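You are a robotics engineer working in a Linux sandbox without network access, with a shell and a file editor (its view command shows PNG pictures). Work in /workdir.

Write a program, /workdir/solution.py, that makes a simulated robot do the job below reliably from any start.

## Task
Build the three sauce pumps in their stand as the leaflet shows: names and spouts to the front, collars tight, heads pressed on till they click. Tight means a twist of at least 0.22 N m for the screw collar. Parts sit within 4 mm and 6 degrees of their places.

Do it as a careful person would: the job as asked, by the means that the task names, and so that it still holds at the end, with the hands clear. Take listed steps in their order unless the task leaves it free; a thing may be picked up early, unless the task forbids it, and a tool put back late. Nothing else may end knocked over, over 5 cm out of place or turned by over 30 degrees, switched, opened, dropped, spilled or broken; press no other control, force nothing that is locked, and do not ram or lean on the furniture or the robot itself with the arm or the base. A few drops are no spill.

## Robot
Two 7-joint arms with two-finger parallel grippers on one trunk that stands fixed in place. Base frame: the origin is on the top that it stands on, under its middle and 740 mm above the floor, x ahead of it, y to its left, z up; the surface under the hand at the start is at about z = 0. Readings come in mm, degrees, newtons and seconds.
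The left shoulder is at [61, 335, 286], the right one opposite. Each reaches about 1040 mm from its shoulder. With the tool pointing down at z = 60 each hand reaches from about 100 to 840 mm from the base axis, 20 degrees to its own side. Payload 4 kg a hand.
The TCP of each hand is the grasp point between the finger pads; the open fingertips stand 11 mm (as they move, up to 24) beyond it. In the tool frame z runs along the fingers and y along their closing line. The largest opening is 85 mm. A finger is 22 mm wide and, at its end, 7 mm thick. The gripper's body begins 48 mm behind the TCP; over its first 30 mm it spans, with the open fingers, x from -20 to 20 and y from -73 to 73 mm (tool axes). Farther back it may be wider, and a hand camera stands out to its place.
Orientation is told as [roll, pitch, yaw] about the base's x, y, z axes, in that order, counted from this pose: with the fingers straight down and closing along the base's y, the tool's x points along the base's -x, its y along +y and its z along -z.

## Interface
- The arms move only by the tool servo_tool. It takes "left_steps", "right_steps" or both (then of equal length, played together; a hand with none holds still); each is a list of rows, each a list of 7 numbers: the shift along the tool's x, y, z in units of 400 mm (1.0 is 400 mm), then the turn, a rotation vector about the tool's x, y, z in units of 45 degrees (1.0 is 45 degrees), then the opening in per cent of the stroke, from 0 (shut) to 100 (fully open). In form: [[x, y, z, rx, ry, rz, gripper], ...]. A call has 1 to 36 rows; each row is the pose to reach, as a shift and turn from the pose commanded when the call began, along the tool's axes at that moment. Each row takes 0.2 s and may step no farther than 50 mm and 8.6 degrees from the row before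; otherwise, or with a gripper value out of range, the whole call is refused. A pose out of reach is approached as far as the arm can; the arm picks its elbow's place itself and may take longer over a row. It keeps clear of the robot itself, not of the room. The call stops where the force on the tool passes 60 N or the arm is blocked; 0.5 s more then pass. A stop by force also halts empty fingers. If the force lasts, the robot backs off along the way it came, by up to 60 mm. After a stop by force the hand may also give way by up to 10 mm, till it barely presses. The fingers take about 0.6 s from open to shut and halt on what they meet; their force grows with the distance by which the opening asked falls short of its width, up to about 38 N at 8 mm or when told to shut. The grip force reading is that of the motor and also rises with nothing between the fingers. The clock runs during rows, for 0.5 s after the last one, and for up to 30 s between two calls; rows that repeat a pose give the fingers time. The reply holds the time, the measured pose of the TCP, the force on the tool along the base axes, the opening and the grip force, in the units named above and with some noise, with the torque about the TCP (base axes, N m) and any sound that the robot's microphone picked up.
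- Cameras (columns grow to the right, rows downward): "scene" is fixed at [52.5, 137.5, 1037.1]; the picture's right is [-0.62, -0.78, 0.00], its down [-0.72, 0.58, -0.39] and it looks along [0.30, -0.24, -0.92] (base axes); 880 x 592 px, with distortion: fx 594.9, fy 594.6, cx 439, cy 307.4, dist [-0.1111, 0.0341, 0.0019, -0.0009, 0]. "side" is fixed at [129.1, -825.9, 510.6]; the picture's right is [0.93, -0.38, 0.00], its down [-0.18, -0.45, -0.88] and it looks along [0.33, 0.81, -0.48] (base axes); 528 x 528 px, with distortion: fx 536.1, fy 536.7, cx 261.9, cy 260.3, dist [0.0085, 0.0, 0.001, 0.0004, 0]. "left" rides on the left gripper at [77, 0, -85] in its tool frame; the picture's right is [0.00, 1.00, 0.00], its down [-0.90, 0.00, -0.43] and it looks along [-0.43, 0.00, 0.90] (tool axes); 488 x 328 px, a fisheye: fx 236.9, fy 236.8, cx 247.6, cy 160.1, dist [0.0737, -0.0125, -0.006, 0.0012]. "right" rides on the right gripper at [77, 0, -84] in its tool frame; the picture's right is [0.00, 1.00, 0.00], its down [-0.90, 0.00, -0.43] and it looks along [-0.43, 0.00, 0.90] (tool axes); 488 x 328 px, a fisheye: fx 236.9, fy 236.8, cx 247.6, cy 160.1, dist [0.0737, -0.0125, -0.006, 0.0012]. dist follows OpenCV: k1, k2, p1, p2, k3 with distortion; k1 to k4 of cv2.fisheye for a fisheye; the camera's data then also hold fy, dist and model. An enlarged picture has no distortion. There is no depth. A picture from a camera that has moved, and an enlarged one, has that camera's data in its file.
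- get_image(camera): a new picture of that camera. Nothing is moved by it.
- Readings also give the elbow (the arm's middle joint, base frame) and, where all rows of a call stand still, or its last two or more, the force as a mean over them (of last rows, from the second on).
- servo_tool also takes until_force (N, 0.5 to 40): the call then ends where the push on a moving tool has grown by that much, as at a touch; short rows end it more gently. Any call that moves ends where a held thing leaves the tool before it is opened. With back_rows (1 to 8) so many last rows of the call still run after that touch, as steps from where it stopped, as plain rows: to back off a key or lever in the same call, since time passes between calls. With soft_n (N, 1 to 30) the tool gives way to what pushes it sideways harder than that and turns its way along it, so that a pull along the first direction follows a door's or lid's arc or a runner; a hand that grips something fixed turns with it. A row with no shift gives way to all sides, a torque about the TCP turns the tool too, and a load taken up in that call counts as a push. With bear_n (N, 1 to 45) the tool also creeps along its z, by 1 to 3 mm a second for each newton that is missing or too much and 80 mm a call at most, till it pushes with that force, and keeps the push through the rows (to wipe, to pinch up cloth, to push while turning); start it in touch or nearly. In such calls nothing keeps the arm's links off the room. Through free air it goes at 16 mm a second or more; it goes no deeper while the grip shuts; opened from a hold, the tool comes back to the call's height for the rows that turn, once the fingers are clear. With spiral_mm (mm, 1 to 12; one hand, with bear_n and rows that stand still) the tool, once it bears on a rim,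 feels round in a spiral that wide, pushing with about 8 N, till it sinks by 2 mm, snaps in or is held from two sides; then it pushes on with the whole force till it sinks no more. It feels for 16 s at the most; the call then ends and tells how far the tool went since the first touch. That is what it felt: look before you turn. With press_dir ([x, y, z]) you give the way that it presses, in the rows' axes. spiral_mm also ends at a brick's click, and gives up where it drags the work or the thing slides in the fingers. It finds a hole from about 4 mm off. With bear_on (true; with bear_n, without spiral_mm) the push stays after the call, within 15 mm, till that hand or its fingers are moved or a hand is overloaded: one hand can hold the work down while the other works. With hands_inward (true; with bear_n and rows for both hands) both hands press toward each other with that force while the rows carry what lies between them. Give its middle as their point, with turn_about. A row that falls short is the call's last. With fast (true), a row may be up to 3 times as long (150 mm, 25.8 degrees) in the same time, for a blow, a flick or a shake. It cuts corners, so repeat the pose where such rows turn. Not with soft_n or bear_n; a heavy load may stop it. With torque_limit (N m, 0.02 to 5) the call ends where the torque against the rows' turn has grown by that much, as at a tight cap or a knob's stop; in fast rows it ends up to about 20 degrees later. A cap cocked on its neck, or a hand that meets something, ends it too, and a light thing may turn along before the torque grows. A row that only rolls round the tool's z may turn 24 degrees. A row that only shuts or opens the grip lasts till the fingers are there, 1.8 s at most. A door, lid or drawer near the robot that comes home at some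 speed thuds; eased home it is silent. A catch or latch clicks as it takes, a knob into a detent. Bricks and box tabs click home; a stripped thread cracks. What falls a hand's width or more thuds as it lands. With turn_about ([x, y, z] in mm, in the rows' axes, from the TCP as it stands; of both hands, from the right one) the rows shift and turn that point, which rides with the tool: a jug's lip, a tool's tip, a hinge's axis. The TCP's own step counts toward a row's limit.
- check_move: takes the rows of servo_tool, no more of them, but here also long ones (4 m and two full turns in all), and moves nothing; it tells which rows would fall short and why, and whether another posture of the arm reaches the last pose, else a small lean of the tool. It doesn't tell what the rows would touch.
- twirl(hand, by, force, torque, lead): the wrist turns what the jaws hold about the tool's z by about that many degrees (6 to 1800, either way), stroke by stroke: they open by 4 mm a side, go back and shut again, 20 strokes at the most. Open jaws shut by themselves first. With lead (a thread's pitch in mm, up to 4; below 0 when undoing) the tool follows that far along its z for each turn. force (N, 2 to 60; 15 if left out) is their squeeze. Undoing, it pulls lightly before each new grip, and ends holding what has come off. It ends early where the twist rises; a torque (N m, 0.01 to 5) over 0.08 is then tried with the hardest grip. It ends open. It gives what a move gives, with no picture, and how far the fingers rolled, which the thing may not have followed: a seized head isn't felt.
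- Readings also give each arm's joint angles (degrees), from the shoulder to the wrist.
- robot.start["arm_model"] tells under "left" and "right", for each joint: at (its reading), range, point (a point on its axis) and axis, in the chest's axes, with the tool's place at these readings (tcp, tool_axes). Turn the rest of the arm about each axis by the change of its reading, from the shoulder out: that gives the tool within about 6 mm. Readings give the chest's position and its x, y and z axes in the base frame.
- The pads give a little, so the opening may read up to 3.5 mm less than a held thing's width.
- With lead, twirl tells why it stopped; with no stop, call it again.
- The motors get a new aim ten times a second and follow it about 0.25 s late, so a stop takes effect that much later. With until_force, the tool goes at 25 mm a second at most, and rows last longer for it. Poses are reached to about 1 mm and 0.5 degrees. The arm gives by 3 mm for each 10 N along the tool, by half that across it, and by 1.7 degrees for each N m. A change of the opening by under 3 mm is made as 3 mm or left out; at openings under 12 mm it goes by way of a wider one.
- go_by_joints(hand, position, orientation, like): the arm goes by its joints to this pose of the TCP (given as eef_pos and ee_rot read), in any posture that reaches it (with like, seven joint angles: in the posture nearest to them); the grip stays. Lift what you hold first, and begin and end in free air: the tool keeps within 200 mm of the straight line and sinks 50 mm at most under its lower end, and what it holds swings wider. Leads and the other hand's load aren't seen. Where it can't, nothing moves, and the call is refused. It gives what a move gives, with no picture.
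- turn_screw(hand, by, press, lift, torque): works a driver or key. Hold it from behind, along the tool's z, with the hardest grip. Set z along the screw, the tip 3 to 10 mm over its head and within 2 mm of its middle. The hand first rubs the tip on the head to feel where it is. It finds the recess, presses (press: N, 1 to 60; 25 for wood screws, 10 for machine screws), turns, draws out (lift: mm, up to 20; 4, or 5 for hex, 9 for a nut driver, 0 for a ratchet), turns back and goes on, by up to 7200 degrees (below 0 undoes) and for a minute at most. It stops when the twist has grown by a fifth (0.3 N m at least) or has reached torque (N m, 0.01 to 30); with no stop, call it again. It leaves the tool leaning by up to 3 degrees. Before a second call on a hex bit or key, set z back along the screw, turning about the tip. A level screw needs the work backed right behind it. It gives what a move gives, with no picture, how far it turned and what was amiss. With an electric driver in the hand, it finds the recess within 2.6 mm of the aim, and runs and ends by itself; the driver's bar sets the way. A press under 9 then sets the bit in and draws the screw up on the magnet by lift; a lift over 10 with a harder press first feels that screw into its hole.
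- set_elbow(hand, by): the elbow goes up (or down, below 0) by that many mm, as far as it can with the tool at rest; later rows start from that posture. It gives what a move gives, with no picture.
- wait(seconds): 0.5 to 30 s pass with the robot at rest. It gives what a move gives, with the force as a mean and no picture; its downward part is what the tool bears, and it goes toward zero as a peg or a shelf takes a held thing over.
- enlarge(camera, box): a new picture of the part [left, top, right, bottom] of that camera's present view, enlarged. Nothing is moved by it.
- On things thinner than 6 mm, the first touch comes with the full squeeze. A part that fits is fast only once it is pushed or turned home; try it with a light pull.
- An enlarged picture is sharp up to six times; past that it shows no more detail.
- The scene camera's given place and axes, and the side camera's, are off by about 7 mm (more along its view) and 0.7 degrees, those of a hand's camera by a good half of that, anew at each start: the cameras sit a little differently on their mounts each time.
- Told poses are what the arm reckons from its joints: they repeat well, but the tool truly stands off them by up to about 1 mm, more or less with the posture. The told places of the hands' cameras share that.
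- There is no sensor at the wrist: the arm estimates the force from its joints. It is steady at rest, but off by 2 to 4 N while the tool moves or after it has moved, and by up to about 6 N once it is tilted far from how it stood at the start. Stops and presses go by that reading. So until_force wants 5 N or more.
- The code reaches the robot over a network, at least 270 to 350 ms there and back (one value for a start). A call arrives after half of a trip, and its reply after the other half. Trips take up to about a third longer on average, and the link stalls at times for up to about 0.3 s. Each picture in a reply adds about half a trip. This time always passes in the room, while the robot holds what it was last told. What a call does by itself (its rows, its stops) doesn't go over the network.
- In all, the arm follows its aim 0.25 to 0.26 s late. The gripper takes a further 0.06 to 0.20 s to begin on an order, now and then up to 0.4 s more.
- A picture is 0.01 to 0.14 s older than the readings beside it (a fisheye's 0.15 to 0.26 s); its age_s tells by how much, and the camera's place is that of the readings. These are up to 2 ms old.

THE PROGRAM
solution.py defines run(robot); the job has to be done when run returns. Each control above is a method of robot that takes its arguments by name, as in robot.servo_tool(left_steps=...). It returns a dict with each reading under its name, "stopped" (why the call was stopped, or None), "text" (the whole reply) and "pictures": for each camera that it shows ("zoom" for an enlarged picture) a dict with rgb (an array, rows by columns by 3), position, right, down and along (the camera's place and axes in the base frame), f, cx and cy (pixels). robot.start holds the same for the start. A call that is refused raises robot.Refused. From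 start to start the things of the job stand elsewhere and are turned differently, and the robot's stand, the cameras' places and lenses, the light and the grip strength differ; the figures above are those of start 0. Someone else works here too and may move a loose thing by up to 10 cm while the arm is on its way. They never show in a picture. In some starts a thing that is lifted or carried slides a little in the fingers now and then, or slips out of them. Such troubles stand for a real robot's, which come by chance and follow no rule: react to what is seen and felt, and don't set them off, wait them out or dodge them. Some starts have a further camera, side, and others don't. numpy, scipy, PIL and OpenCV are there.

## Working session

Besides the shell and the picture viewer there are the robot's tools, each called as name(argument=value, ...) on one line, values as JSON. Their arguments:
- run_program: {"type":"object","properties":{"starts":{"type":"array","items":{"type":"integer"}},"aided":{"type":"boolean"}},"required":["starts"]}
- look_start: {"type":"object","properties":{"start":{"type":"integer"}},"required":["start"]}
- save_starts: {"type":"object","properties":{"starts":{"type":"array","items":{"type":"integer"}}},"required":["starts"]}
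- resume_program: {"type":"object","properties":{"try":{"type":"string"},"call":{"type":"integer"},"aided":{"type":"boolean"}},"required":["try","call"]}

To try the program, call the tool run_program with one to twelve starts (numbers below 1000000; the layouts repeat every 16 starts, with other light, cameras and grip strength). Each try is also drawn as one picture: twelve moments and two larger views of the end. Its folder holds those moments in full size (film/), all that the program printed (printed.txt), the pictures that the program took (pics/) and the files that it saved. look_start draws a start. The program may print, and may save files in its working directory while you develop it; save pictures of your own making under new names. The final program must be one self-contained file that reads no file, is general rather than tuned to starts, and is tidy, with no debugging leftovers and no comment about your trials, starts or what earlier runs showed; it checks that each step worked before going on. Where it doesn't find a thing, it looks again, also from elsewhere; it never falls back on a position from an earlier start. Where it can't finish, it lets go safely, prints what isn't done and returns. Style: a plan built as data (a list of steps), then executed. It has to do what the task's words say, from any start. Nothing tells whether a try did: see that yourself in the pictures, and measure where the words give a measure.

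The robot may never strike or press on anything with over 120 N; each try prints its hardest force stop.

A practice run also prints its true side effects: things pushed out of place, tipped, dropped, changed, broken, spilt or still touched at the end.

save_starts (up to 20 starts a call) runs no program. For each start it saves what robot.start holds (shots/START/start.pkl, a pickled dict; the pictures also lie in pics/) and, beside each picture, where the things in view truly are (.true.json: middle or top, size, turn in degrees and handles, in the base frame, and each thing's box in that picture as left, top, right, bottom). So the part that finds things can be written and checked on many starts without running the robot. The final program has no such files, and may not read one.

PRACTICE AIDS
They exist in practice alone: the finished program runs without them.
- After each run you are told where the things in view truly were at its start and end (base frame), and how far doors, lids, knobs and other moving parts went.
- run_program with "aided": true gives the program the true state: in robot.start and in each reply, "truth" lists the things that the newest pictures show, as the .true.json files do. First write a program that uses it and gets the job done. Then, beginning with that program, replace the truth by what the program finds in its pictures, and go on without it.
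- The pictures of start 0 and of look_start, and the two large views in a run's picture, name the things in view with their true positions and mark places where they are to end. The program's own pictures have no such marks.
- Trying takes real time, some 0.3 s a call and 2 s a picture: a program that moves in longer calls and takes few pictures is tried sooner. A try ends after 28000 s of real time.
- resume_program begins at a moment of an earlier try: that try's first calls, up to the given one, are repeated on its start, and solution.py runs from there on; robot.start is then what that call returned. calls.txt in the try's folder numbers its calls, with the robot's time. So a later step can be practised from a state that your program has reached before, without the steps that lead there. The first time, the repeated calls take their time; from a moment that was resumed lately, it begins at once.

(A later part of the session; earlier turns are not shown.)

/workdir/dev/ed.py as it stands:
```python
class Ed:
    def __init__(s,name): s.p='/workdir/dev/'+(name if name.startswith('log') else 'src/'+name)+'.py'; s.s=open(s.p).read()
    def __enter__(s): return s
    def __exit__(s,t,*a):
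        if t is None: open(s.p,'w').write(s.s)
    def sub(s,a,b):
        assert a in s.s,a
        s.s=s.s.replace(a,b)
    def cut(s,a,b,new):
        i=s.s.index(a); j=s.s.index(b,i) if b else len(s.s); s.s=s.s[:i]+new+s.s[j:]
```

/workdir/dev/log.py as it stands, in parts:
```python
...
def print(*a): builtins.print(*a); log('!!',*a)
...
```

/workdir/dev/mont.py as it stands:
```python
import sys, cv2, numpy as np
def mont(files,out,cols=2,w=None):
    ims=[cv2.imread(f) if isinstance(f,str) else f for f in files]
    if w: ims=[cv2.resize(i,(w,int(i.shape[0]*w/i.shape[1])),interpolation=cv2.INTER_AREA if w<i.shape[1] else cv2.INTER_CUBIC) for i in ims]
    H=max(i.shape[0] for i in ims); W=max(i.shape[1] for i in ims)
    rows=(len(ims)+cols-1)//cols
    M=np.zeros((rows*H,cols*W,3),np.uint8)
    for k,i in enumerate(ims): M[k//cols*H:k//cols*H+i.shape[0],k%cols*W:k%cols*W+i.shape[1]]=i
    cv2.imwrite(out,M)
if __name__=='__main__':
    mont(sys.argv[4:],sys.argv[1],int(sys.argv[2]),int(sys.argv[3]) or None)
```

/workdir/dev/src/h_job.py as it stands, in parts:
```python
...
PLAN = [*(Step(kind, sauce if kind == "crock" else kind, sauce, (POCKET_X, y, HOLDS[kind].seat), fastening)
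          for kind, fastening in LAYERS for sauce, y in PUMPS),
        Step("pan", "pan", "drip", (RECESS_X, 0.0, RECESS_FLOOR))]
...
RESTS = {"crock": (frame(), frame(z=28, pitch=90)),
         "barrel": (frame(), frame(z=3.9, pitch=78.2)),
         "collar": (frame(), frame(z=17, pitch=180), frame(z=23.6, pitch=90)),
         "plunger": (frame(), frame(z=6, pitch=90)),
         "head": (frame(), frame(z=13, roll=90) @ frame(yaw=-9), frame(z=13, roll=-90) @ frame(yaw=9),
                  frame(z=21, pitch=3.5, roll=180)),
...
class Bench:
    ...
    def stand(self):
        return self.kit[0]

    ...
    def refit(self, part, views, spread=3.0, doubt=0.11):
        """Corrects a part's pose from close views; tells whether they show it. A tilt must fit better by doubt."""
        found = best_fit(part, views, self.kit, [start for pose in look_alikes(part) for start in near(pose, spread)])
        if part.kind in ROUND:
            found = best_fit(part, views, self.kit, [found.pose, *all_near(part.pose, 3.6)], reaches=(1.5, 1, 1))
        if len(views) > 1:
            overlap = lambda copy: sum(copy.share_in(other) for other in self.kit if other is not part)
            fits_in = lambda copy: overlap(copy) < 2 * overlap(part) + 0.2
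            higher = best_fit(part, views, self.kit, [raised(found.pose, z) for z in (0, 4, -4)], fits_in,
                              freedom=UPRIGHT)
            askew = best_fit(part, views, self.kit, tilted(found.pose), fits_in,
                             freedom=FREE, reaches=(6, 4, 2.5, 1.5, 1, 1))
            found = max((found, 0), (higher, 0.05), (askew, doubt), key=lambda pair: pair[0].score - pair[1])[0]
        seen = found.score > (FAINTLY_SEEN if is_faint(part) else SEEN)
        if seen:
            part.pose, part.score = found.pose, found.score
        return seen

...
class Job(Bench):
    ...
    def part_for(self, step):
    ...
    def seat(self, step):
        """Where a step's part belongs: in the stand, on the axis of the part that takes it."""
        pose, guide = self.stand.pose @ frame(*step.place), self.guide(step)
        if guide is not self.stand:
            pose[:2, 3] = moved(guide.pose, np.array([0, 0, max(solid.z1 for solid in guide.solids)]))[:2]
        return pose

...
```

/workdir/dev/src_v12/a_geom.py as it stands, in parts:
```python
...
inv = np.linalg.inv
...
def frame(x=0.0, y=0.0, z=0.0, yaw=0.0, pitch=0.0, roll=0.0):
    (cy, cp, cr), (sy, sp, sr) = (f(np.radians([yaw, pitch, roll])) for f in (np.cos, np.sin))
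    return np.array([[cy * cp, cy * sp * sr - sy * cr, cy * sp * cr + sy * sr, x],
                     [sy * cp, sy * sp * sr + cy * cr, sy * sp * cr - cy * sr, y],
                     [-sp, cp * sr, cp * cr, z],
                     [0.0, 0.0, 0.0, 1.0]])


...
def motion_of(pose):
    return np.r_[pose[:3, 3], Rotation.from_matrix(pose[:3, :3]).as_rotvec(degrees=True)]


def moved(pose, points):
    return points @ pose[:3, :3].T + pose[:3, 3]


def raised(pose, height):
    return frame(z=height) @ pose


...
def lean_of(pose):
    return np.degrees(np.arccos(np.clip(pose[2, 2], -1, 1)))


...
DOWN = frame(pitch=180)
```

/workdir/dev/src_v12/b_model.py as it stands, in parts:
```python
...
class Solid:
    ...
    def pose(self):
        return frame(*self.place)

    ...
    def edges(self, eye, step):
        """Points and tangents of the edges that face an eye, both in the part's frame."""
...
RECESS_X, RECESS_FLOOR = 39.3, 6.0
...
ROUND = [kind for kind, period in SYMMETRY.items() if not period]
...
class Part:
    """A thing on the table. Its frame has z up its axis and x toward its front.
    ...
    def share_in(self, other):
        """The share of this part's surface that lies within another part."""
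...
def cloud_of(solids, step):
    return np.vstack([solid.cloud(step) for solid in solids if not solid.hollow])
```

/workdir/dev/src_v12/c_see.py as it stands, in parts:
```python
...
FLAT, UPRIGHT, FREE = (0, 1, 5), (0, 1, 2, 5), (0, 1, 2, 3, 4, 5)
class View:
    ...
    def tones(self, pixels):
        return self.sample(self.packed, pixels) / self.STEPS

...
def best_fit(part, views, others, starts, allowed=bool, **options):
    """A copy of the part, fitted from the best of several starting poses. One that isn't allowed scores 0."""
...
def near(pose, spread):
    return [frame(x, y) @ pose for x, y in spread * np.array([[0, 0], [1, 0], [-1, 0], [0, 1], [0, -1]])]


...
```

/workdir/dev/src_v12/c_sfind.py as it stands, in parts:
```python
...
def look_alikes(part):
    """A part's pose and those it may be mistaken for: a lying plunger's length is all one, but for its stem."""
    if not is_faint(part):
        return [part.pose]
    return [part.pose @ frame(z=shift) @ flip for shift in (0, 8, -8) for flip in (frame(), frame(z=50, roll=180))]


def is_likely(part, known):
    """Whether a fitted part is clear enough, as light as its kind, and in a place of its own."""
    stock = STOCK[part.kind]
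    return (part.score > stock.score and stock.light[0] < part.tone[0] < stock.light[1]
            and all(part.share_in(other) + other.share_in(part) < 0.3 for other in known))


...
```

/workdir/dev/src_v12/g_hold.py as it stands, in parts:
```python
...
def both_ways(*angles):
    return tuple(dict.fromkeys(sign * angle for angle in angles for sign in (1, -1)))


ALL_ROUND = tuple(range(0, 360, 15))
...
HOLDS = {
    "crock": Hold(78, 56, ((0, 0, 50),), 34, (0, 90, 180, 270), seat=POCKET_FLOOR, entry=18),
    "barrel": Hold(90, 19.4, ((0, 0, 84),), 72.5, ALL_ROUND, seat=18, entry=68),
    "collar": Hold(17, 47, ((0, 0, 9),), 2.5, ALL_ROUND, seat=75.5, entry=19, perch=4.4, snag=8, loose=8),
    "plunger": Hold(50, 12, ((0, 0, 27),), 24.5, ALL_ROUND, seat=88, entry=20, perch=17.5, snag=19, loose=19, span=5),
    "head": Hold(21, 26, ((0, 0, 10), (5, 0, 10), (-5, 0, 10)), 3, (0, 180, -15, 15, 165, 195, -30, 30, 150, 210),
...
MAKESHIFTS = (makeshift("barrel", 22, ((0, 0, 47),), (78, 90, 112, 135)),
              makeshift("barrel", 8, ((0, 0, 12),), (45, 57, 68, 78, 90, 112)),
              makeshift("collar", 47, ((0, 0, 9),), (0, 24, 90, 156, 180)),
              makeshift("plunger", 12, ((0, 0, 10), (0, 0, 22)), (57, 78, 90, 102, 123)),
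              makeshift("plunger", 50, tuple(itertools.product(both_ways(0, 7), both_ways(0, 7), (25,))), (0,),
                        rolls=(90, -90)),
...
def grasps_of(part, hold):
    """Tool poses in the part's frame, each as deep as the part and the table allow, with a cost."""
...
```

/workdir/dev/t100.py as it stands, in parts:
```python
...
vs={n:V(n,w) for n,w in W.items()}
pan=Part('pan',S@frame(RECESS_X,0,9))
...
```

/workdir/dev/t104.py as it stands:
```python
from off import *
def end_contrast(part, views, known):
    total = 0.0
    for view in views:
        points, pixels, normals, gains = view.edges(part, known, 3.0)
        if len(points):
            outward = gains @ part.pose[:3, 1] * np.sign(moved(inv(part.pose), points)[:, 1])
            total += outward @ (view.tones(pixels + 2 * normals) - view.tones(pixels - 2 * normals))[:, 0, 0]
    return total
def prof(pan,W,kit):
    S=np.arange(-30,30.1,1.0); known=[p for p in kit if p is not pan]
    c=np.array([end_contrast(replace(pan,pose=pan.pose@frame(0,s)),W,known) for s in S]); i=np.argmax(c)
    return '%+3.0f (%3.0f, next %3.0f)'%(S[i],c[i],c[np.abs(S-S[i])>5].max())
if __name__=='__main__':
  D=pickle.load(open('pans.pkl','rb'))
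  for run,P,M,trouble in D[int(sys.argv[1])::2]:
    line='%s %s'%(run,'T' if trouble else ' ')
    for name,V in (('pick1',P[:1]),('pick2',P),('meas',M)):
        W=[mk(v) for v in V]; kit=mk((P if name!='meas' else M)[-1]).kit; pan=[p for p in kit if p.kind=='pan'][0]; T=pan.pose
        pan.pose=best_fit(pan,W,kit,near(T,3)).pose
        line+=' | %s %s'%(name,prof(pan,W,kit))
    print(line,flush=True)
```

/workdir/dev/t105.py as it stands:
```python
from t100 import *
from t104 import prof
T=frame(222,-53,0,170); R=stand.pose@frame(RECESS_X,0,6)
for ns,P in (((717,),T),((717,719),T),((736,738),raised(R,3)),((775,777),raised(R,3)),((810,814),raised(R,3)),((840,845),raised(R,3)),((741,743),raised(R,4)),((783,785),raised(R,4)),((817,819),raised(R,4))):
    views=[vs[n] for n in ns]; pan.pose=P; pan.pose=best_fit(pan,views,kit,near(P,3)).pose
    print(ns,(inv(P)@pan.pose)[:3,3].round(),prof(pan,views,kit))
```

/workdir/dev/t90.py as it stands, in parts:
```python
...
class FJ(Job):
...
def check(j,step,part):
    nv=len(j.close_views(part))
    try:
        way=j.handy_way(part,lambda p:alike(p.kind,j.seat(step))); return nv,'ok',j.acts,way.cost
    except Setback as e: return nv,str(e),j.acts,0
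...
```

```bash
cd /workdir/dev; (timeout 500 python t104.py 0 > /tmp/a.txt 2>&1 &) ; timeout 500 python t104.py 1 > /tmp/b.txt 2>&1; sleep 5; cat /tmp/a.txt /tmp/b.txt; timeout 300 python t105.py; cat off.py; cat t100.py
```

```text
020_start82   | pick1  -1 ( 11, next   5) | pick2  +0 ( 47, next  11) | meas  -2 ( 87, next   9)
020_start91   | pick1  -1 ( 12, next   6) | pick2  +0 ( 43, next  10) | meas  +0 ( 65, next   7)
020_start93   | pick1  -1 ( 11, next   5) | pick2  +0 ( 42, next  10) | meas  +0 ( 96, next   6)
021_start64   | pick1  -2 ( 29, next   6) | pick2  -2 ( 40, next   7) | meas  +0 ( 95, next   6)
021_start73   | pick1  +1 ( 14, next   7) | pick2  +0 ( 89, next  11) | meas  +0 (101, next   6)
021_start91 T | pick1  +1 ( 29, next   4) | pick2  +3 ( 47, next  13) | meas  +0 ( 83, next   9)
022_start100   | pick1  +1 ( 12, next   6) | pick2  +0 ( 44, next  10) | meas  +0 ( 83, next   7)
022_start103 T | pick1  -2 ( 10, next   6) | pick2  -1 ( 56, next  14) | meas  +0 ( 84, next   7)
022_start105   | pick1  -1 ( 10, next   5) | pick2  +1 ( 45, next  29) | meas  +0 ( 87, next   7)
025_start108 T | pick1  -1 ( 17, next   6) | pick2  +0 ( 47, next  10) | meas  +0 ( 87, next   8)
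025_start110   | pick1  +1 ( 10, next   6) | pick2  +0 ( 72, next  12) | meas  +0 ( 91, next   7)
025_start112   | pick1  -1 (  9, next   5) | pick2  +0 ( 39, next   7) | meas  +0 ( 79, next   7)
025_start114   | pick1  +1 ( 10, next   7) | pick2  +0 ( 37, next  10) | meas  +0 ( 82, next   7)
030_start109 T | pick1  -1 ( 11, next   5) | pick2  +0 ( 45, next   8) | meas  +0 ( 87, next   7)
020_start86   | pick1  -1 ( 10, next   5) | pick2  +0 ( 41, next  11) | meas  +0 ( 94, next   6)
020_start92   | pick1  +0 ( 19, next   4) | pick2  +0 ( 29, next   6) | meas  +0 ( 89, next   7)
020_start95   | pick1  -1 ( 11, next   5) | pick2  +0 ( 43, next  15) | meas  +0 ( 88, next   7)
021_start65   | pick1  -1 ( 20, next   6) | pick2  -1 ( 32, next  23) | meas  +0 ( 78, next   6)
021_start85   | pick1  -1 ( 11, next   7) | pick2  +0 ( 40, next  11) | meas  +0 ( 77, next   9)
021_start95   | pick1  -1 ( 11, next   5) | pick2  +0 ( 53, next  10) | meas  +0 ( 92, next   6)
022_start102   | pick1  -1 ( 10, next   5) | pick2  +0 ( 42, next  11) | meas  +0 ( 82, next   5)
022_start104   | pick1  +0 ( 18, next   5) | pick2  +0 ( 31, next   7) | meas  +0 ( 92, next   8)
022_start107   | pick1  -1 ( 13, next   6) | pick2  +0 ( 57, next  10) | meas  +0 ( 67, next   9)
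025_start109   | pick1  +0 ( 10, next   5) | pick2  +0 ( 43, next   8) | meas  +0 ( 94, next   7)
025_start111   | pick1  -2 ( 12, next   5) | pick2  +0 ( 43, next   9) | meas  +0 ( 87, next   6)
025_start113   | pick1  -2 ( 11, next   7) | pick2  -6 ( 27, next  26) | meas  -3 ( 79, next   5)
025_start115   | pick1  +0 ( 55, next   6) | pick2  +0 ( 89, next  14) | meas  +0 ( 89, next   5)
(717,) [0. 3. 0.]  +0 ( 61, next   6)
(717, 719) [1. 1. 0.]  +2 ( 93, next   9)
(736, 738) [ 1. -3.  0.] -20 ( 30, next  25)
(775, 777) [-0. -1.  0.] -17 ( 63, next  28)
(810, 814) [ 0. -1.  0.] -15 ( 58, next  35)
(840, 845) [-0. -1.  0.]  -1 ( 42, next  18)
(741, 743) [ 1. -6.  0.] -19 ( 52, next  23)
(783, 785) [ 1. -2.  0.] -19 ( 29, next  17)
(817, 819) [ 3. -0.  0.] -17 (102, next  37)
import sys,pickle,time,glob,os
sys.path.insert(0,'/workdir/dev')
from mont import mont
for _f in sorted(glob.glob('/workdir/dev/src/*.py')):
    exec(compile(open(_f).read(),_f,'exec'))
np.set_printoptions(precision=2,suppress=True,linewidth=170)
def draw(view,parts,others=(),up=2,match=None):
    im=cv2.resize(view.rgb[:,:,::-1],None,fx=up,fy=up,interpolation=cv2.INTER_CUBIC)
    m=cv2.resize(view.clear(),None,fx=up,fy=up,interpolation=cv2.INTER_NEAREST)
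    im[cv2.Canny(m*255,50,100)>0]=(255,0,0)
    for p in parts:
        pts,px,n,g=view.edges(p,[*parts,*others],step_for(p))
        for u in px: cv2.circle(im,tuple(np.int32(((u+0.5)*up-0.5)*16)),12,(0,255,0),-1,cv2.LINE_AA,4)
    return im
KN={'pump stand':'stand','pump barrel':'barrel','pump plunger':'plunger','screw collar':'collar','pump head':'head','drip pan':'pan'}
def from_truth(t):
    k=KN.get(t['name'],'crock' if 'crock' in t['name'] else None)
    if k is None: return None
    T=frame(t['centre'][0],t['centre'][1],t['foot_top_z'][0],t['yaw']-90)
    if k=='head': T=T@frame(-24)
    p=Part(k,T); p.name=t['name']; p.tilt=t['tilt']; return p
def truth_parts(tr): return [p for p in map(from_truth,tr) if p]
def load(path,tags=None):
    d=pickle.load(open(path,'rb'))
    mounts={'left':np.eye(4),'right':np.eye(4)}
    vs=[]
    for v in d['views']:
        if v['side'] not in mounts or 'dist' in v['pic'] and v['pic']['dist'] is not None: continue
        if tags and v['tag'] not in tags: continue
        w=View(v['pic'],mounts[v['side']],v['tool'],v['width']); w.rgb=v['pic']['rgb']; w.side=v['side']; w.tag=v['tag']; w.truth=v.get('truth'); vs.append(w)
    return vs,mounts,truth_parts(d['truth'])
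def pp(p): return '%s xyz %s yaw %.1f lean %.1f score %.2f'%(p.kind,p.pose[:3,3],yaw_of(p.pose),lean_of(p.pose),p.score)
def pinhole(p,f=200,size=(900,640)):
    K=np.array([[p['f'],0,p['cx']],[0,p['fy'],p['cy']],[0,0,1]]); K2=np.array([[f,0,size[0]/2],[0,f,size[1]/2],[0,0,1.]])
    if p['model']=='fisheye': m=cv2.fisheye.initUndistortRectifyMap(K,np.array(p['dist']),np.eye(3),K2,size,cv2.CV_32FC1)
    else: m=cv2.initUndistortRectifyMap(K,np.array(p['dist']),np.eye(3),K2,size,cv2.CV_32FC1)
    q={k:v for k,v in p.items() if k not in('dist','model')}
    q.update(rgb=cv2.remap(p['rgb'],m[0],m[1],cv2.INTER_CUBIC),f=f,cx=size[0]/2,cy=size[1]/2); return q
def load2(run):
    d=pickle.load(open(glob.glob(f'/workdir/runs/{run}/data.pkl')[0],'rb'))
    return d['views']
def mk(v):
    p=dict(v['pic']); p['rgb']=cv2.imdecode(p['rgb'],1)
    w=View(p,v['mount'].copy(),v['tool'],v['width']); w.rgb=p['rgb']; w.truth=v['truth']; w.tag=v['tag']; w.n=v['n']
    w.kit=[Part(k,T.copy(),0.5,n) for k,n,T in v['kit']]; return w
def raw(w,size=380):
    im=cv2.resize(w.rgb[:,:,::-1],(size,size),interpolation=cv2.INTER_AREA if w.rgb.shape[0]>size else cv2.INTER_CUBIC)
    cv2.putText(im,'%d %s'%(w.n,w.tag.split('/')[-1]),(3,14),0,0.45,(0,255,255),1); return im
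from off import *
import json
CAM=np.eye(4); CAM[:3]=np.array([[0,1,0],[-0.9035,0,-0.4286],[-0.4286,0,0.9035],[77,0,-84.5]]).T
mount=np.eye(4)
def V(n,width,run='039_start148'):
    p=json.load(open(f'../runs/{run}/pics/{n}_zoom.json')); p['rgb']=cv2.imread(f'../runs/{run}/pics/{n}_zoom.png')[:,:,::-1].copy()
    T=np.eye(4); T[:3]=np.array([p[k] for k in ("right","down","along","position")]).T
    v=View(p,mount,T@inv(CAM),width); v.rgb=p['rgb']; v.n=n; v.tag=''; return v
S=frame(380,-45,0,173); stand=Part('stand',S); kit=[stand]
for y in (-88,0,88):
    for k in ('crock','collar','head'): kit.append(Part(k,S@frame(POCKET_X,y,HOLDS[k].seat)))
W={713:35,715:35,717:21,719:21,725:2,727:2,731:2,736:11,738:11,741:21,743:21,747:21,749:21,760:21,762:2,769:2,775:11,777:11,783:21,785:21,796:21,798:2,802:2,810:11,814:11,817:21,819:21,827:2,829:2,840:11,845:11}
vs={n:V(n,w) for n,w in W.items()}
pan=Part('pan',S@frame(RECESS_X,0,9))
fit(kit,[vs[n] for n in (713,715,725,727,731,736,738,741,743,747,749,760,775)],[pan],(8,6,4,3,2,1.5,1,1),mount=mount)
if __name__=='__main__':
    print('mount',motion_of(mount),[round(p.score,2) for p in kit]); print(pp(stand))
    for n in W: print(n,'tool in stand',motion_of(inv(stand.pose@frame(RECESS_X,0,6))@vs[n].tool@DOWN).round(1))
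    mont([raw(vs[n],300) for n in list(W)[16:]],'o.png',5)
```

```bash
cd /workdir/dev; cat > e1.py <<'EOF'
from ed import Ed
with Ed('c_sfind') as e:
    e.sub('''def is_likely(part, known):''','''def lengthwise_error(pan, views, known):
    """How far along its length a pan lies from its pose, if clearly so: it is lighter just beyond its true ends."""
    def contrast(shift):
        copy, total = replace(pan, pose=pan.pose @ frame(0, shift)), -4.0 * (abs(shift) > 4)
        for view in views:
            points, pixels, normals, gains = view.edges(copy, known, 3.0)
            if len(points):
                outward = gains @ pan.pose[:3, 1] * np.sign(moved(inv(copy.pose), points)[:, 1])
                total += outward @ (view.tones(pixels + 2 * normals) - view.tones(pixels - 2 * normals))[:, 0, 0]
        return total

    error = max(range(-30, 31), key=contrast)
    return error if abs(error) > 4 else 0


def is_likely(part, known):''')
with Ed('h_job') as e:
    e.sub('''        if len(views) > 1:
            overlap = lambda copy: sum(copy.share_in(other) for other in self.kit if other is not part)
''','''        if part.kind == "pan":
            error = lengthwise_error(found, views, others)
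            found = best_fit(part, views, others, [found.pose @ frame(0, error)]) if error else found
        if len(views) > 1:
            overlap = lambda copy: sum(copy.share_in(other) for other in others)
''')
    e.sub('''        found = best_fit(part, views, self.kit, [start for pose in look_alikes(part) for start in near(pose, spread)])
        if part.kind in ROUND:
            found = best_fit(part, views, self.kit, [found.pose''','''        others = [other for other in self.kit if other is not part]
        found = best_fit(part, views, others, [start for pose in look_alikes(part) for start in near(pose, spread)])
        if part.kind in ROUND:
            found = best_fit(part, views, others, [found.pose''')
    e.sub('''            higher = best_fit(part, views, self.kit, [raised(found.pose, z) for z in (0, 4, -4)], fits_in,
                              freedom=UPRIGHT)
            askew = best_fit(part, views, self.kit, tilted''','''            higher = best_fit(part, views, others, [raised(found.pose, z) for z in (0, 4, -4)], fits_in,
                              freedom=UPRIGHT)
            askew = best_fit(part, views, others, tilted''')
EOF
python e1.py; cat > t106.py <<'EOF'
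from t100 import *
class B(Bench):
    def __init__(s,kit): s.kit=kit
b=B(kit+[pan])
T=frame(222,-53,0,170); R=stand.pose@frame(RECESS_X,0,6)
for ns,P in (((717,),T),((717,719),T),((717,719),T@frame(0,20)),((717,719),T@frame(0,-12)),((736,738),raised(R,3)),((775,777),raised(R,3)),((810,814),raised(R,3)),((840,845),raised(R,3)),((741,743),raised(R,4)),((783,785),raised(R,4)),((817,819),raised(R,4))):
    views=[vs[n] for n in ns]; pan.pose=P; t=time.time(); ok=b.refit(pan,views)
    print(ns,ok,motion_of(inv(P)@pan.pose).round(1),round(pan.score,2),'%.1fs'%(time.time()-t), 'in recess',motion_of(inv(R)@pan.pose).round(1))
EOF
timeout 500 python t106.py
```

```text
(717,) True [0.3 2.9 0.  0.  0.  0.4] 0.79 0.3s in recess [117.   27.1  -6.    0.    0.   -3.1]
(717, 719) True [0.6 2.2 2.7 0.  0.  0.4] 0.83 0.9s in recess [117.2  26.3  -3.3   0.    0.   -3.1]
(717, 719) True [  0.6 -17.7   2.6   0.    0.    0.4] 0.85 0.9s in recess [117.2  26.4  -3.4   0.    0.   -3.1]
(717, 719) True [ 0.6 14.3  2.6  0.   0.   0.4] 0.85 0.9s in recess [117.2  26.4  -3.4   0.    0.   -3.1]
(736, 738) True [  1.  -23.7   0.    0.    0.   -0.7] 0.62 0.9s in recess [  1.  -23.7   3.    0.    0.   -0.7]
(775, 777) True [ -0.  -14.9  -2.   -1.9  -1.8   0.2] 0.68 0.9s in recess [ -0.  -14.9   1.   -1.9  -1.8   0.2]
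(810, 814) True [  0.3 -16.8   0.    0.    0.   -0.2] 0.58 0.9s in recess [  0.3 -16.8   3.    0.    0.   -0.2]
(840, 845) True [  5.8  -1.    1.7  -0.1 -10.7   0.1] 0.64 0.9s in recess [  5.8  -1.    4.7  -0.1 -10.7   0.1]
(741, 743) True [  0.6 -26.5   6.6   0.    0.   -0.4] 0.78 0.8s in recess [  0.6 -26.5  10.6   0.    0.   -0.4]
(783, 785) True [  0.7 -20.2   0.    0.    0.   -0.3] 0.63 1.0s in recess [  0.7 -20.2   4.    0.    0.   -0.3]
(817, 819) True [  3.  -17.1   0.    0.    0.    0.2] 0.57 0.9s in recess [  3.  -17.1   4.    0.    0.    0.2]
```

```bash
cd /workdir/dev; cat > t107.py <<'EOF'
from t90 import *
w=int(sys.argv[1])
for layout in range(w,16,2):
    out=[]
    for rel in (frame(5.8,-1,4.7,pitch=-10.7),frame(-5,-1,4.7,pitch=10.7),frame(0,20,4,roll=1.6),frame(0,-20,4,roll=-1.6),frame(3,0,7,yaw=4),frame(14,0,7)):
        j=FJ(layout)
        for s in PLAN[:-1]: j.part_for(s).pose=j.seat(s)
        step=PLAN[-1]; part=j.target=j.part_for(step); part.pose=j.seat(step)@rel
        nv,res,acts,cost=check(j,step,part); out.append('%s %s %.0f'%(res[:9],','.join(acts),cost))
    print(layout,' | '.join(out),flush=True)
EOF
(timeout 550 python t107.py 0 > /tmp/a.txt 2>&1 &) ; timeout 550 python t107.py 1 > /tmp/b.txt 2>&1; sleep 10; cat /tmp/a.txt /tmp/b.txt
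```

```text
0 no push  0 | no push  0 | ok carry 44 | ok carry 45 | ok  51 | ok  46
2 no push  0 | no push  0 | ok carry 45 | ok carry 43 | ok  51 | ok  46
4 no push  0 | no push  0 | ok carry 46 | ok carry 44 | ok  52 | ok  47
6 no push  0 | no push  0 | ok carry 44 | ok carry 44 | ok  51 | ok  46
8 no push  0 | no push  0 | ok carry 42 | ok carry 42 | ok  56 | ok  46
10 no push  0 | no push  0 | ok carry 56 | ok carry 55 | ok  70 | ok  69
12 no push  0 | no push  0 | ok carry 44 | ok carry 44 | ok  52 | ok  46
14 no push  0 | no push  0 | ok carry 33 | ok carry 33 | ok  45 | ok  38
1 no push  0 | no push  0 | ok carry 33 | ok carry 32 | ok  40 | ok  35
3 no push  0 | no push  0 | ok carry 45 | ok carry 44 | ok  52 | ok  46
5 no push  0 | no push  0 | ok carry 44 | ok carry 44 | ok  61 | ok  46
7 no push  0 | no push  0 | ok carry 50 | ok carry 50 | ok  70 | ok  57
9 no push  0 | no push  0 | ok carry 43 | ok carry 42 | ok  54 | ok  46
11 no push  0 | no push  0 | ok carry 44 | ok carry 44 | ok  52 | ok  46
13 no push  0 | no push  0 | ok carry 45 | ok carry 45 | ok  52 | ok  47
15 no push  0 | no push  0 | ok carry 44 | ok carry 45 | ok  51 | ok  46
```

```bash
cd /workdir/dev; cat > e2.py <<'EOF'
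from ed import Ed
with Ed('g_hold') as e:
    e.sub('''turns=(0, 180), rolls=ALL_ROUND))
''','''turns=(0, 180), rolls=ALL_ROUND),
              ("pan", replace(HOLDS["pan"], leans=(0,), rolls=both_ways(0, 5, 11),
                              points=tuple(itertools.product((18.4, -18.4), both_ways(44, 105), (13,))))))
''')
EOF
python e2.py; (timeout 550 python t107.py 0 > /tmp/a.txt 2>&1 &) ; timeout 550 python t107.py 1 > /tmp/b.txt 2>&1; sleep 10; cat /tmp/a.txt /tmp/b.txt
```

```text
0 ok carry 44 | ok carry 45 | ok carry 45 | ok carry 44 | ok  51 | ok  46
2 ok carry 45 | ok carry 43 | ok carry 44 | ok carry 45 | ok  51 | ok  46
4 ok carry 45 | ok carry 45 | ok carry 45 | ok carry 46 | ok  52 | ok  47
6 ok carry 44 | ok carry 44 | ok carry 44 | ok carry 44 | ok  51 | ok  46
1 ok carry 33 | ok carry 32 | ok carry 32 | ok carry 33 | ok  40 | ok  35
3 ok carry 44 | ok carry 46 | ok carry 45 | ok carry 46 | ok  52 | ok  46
5 ok carry 44 | ok carry 44 | ok carry 44 | ok carry 44 | ok  61 | ok  46
7 ok carry 50 | ok carry 50 | ok carry 50 | ok carry 50 | ok  70 | ok  57
9 ok carry 42 | ok carry 43 | ok carry 43 | ok carry 42 | ok  54 | ok  46
```

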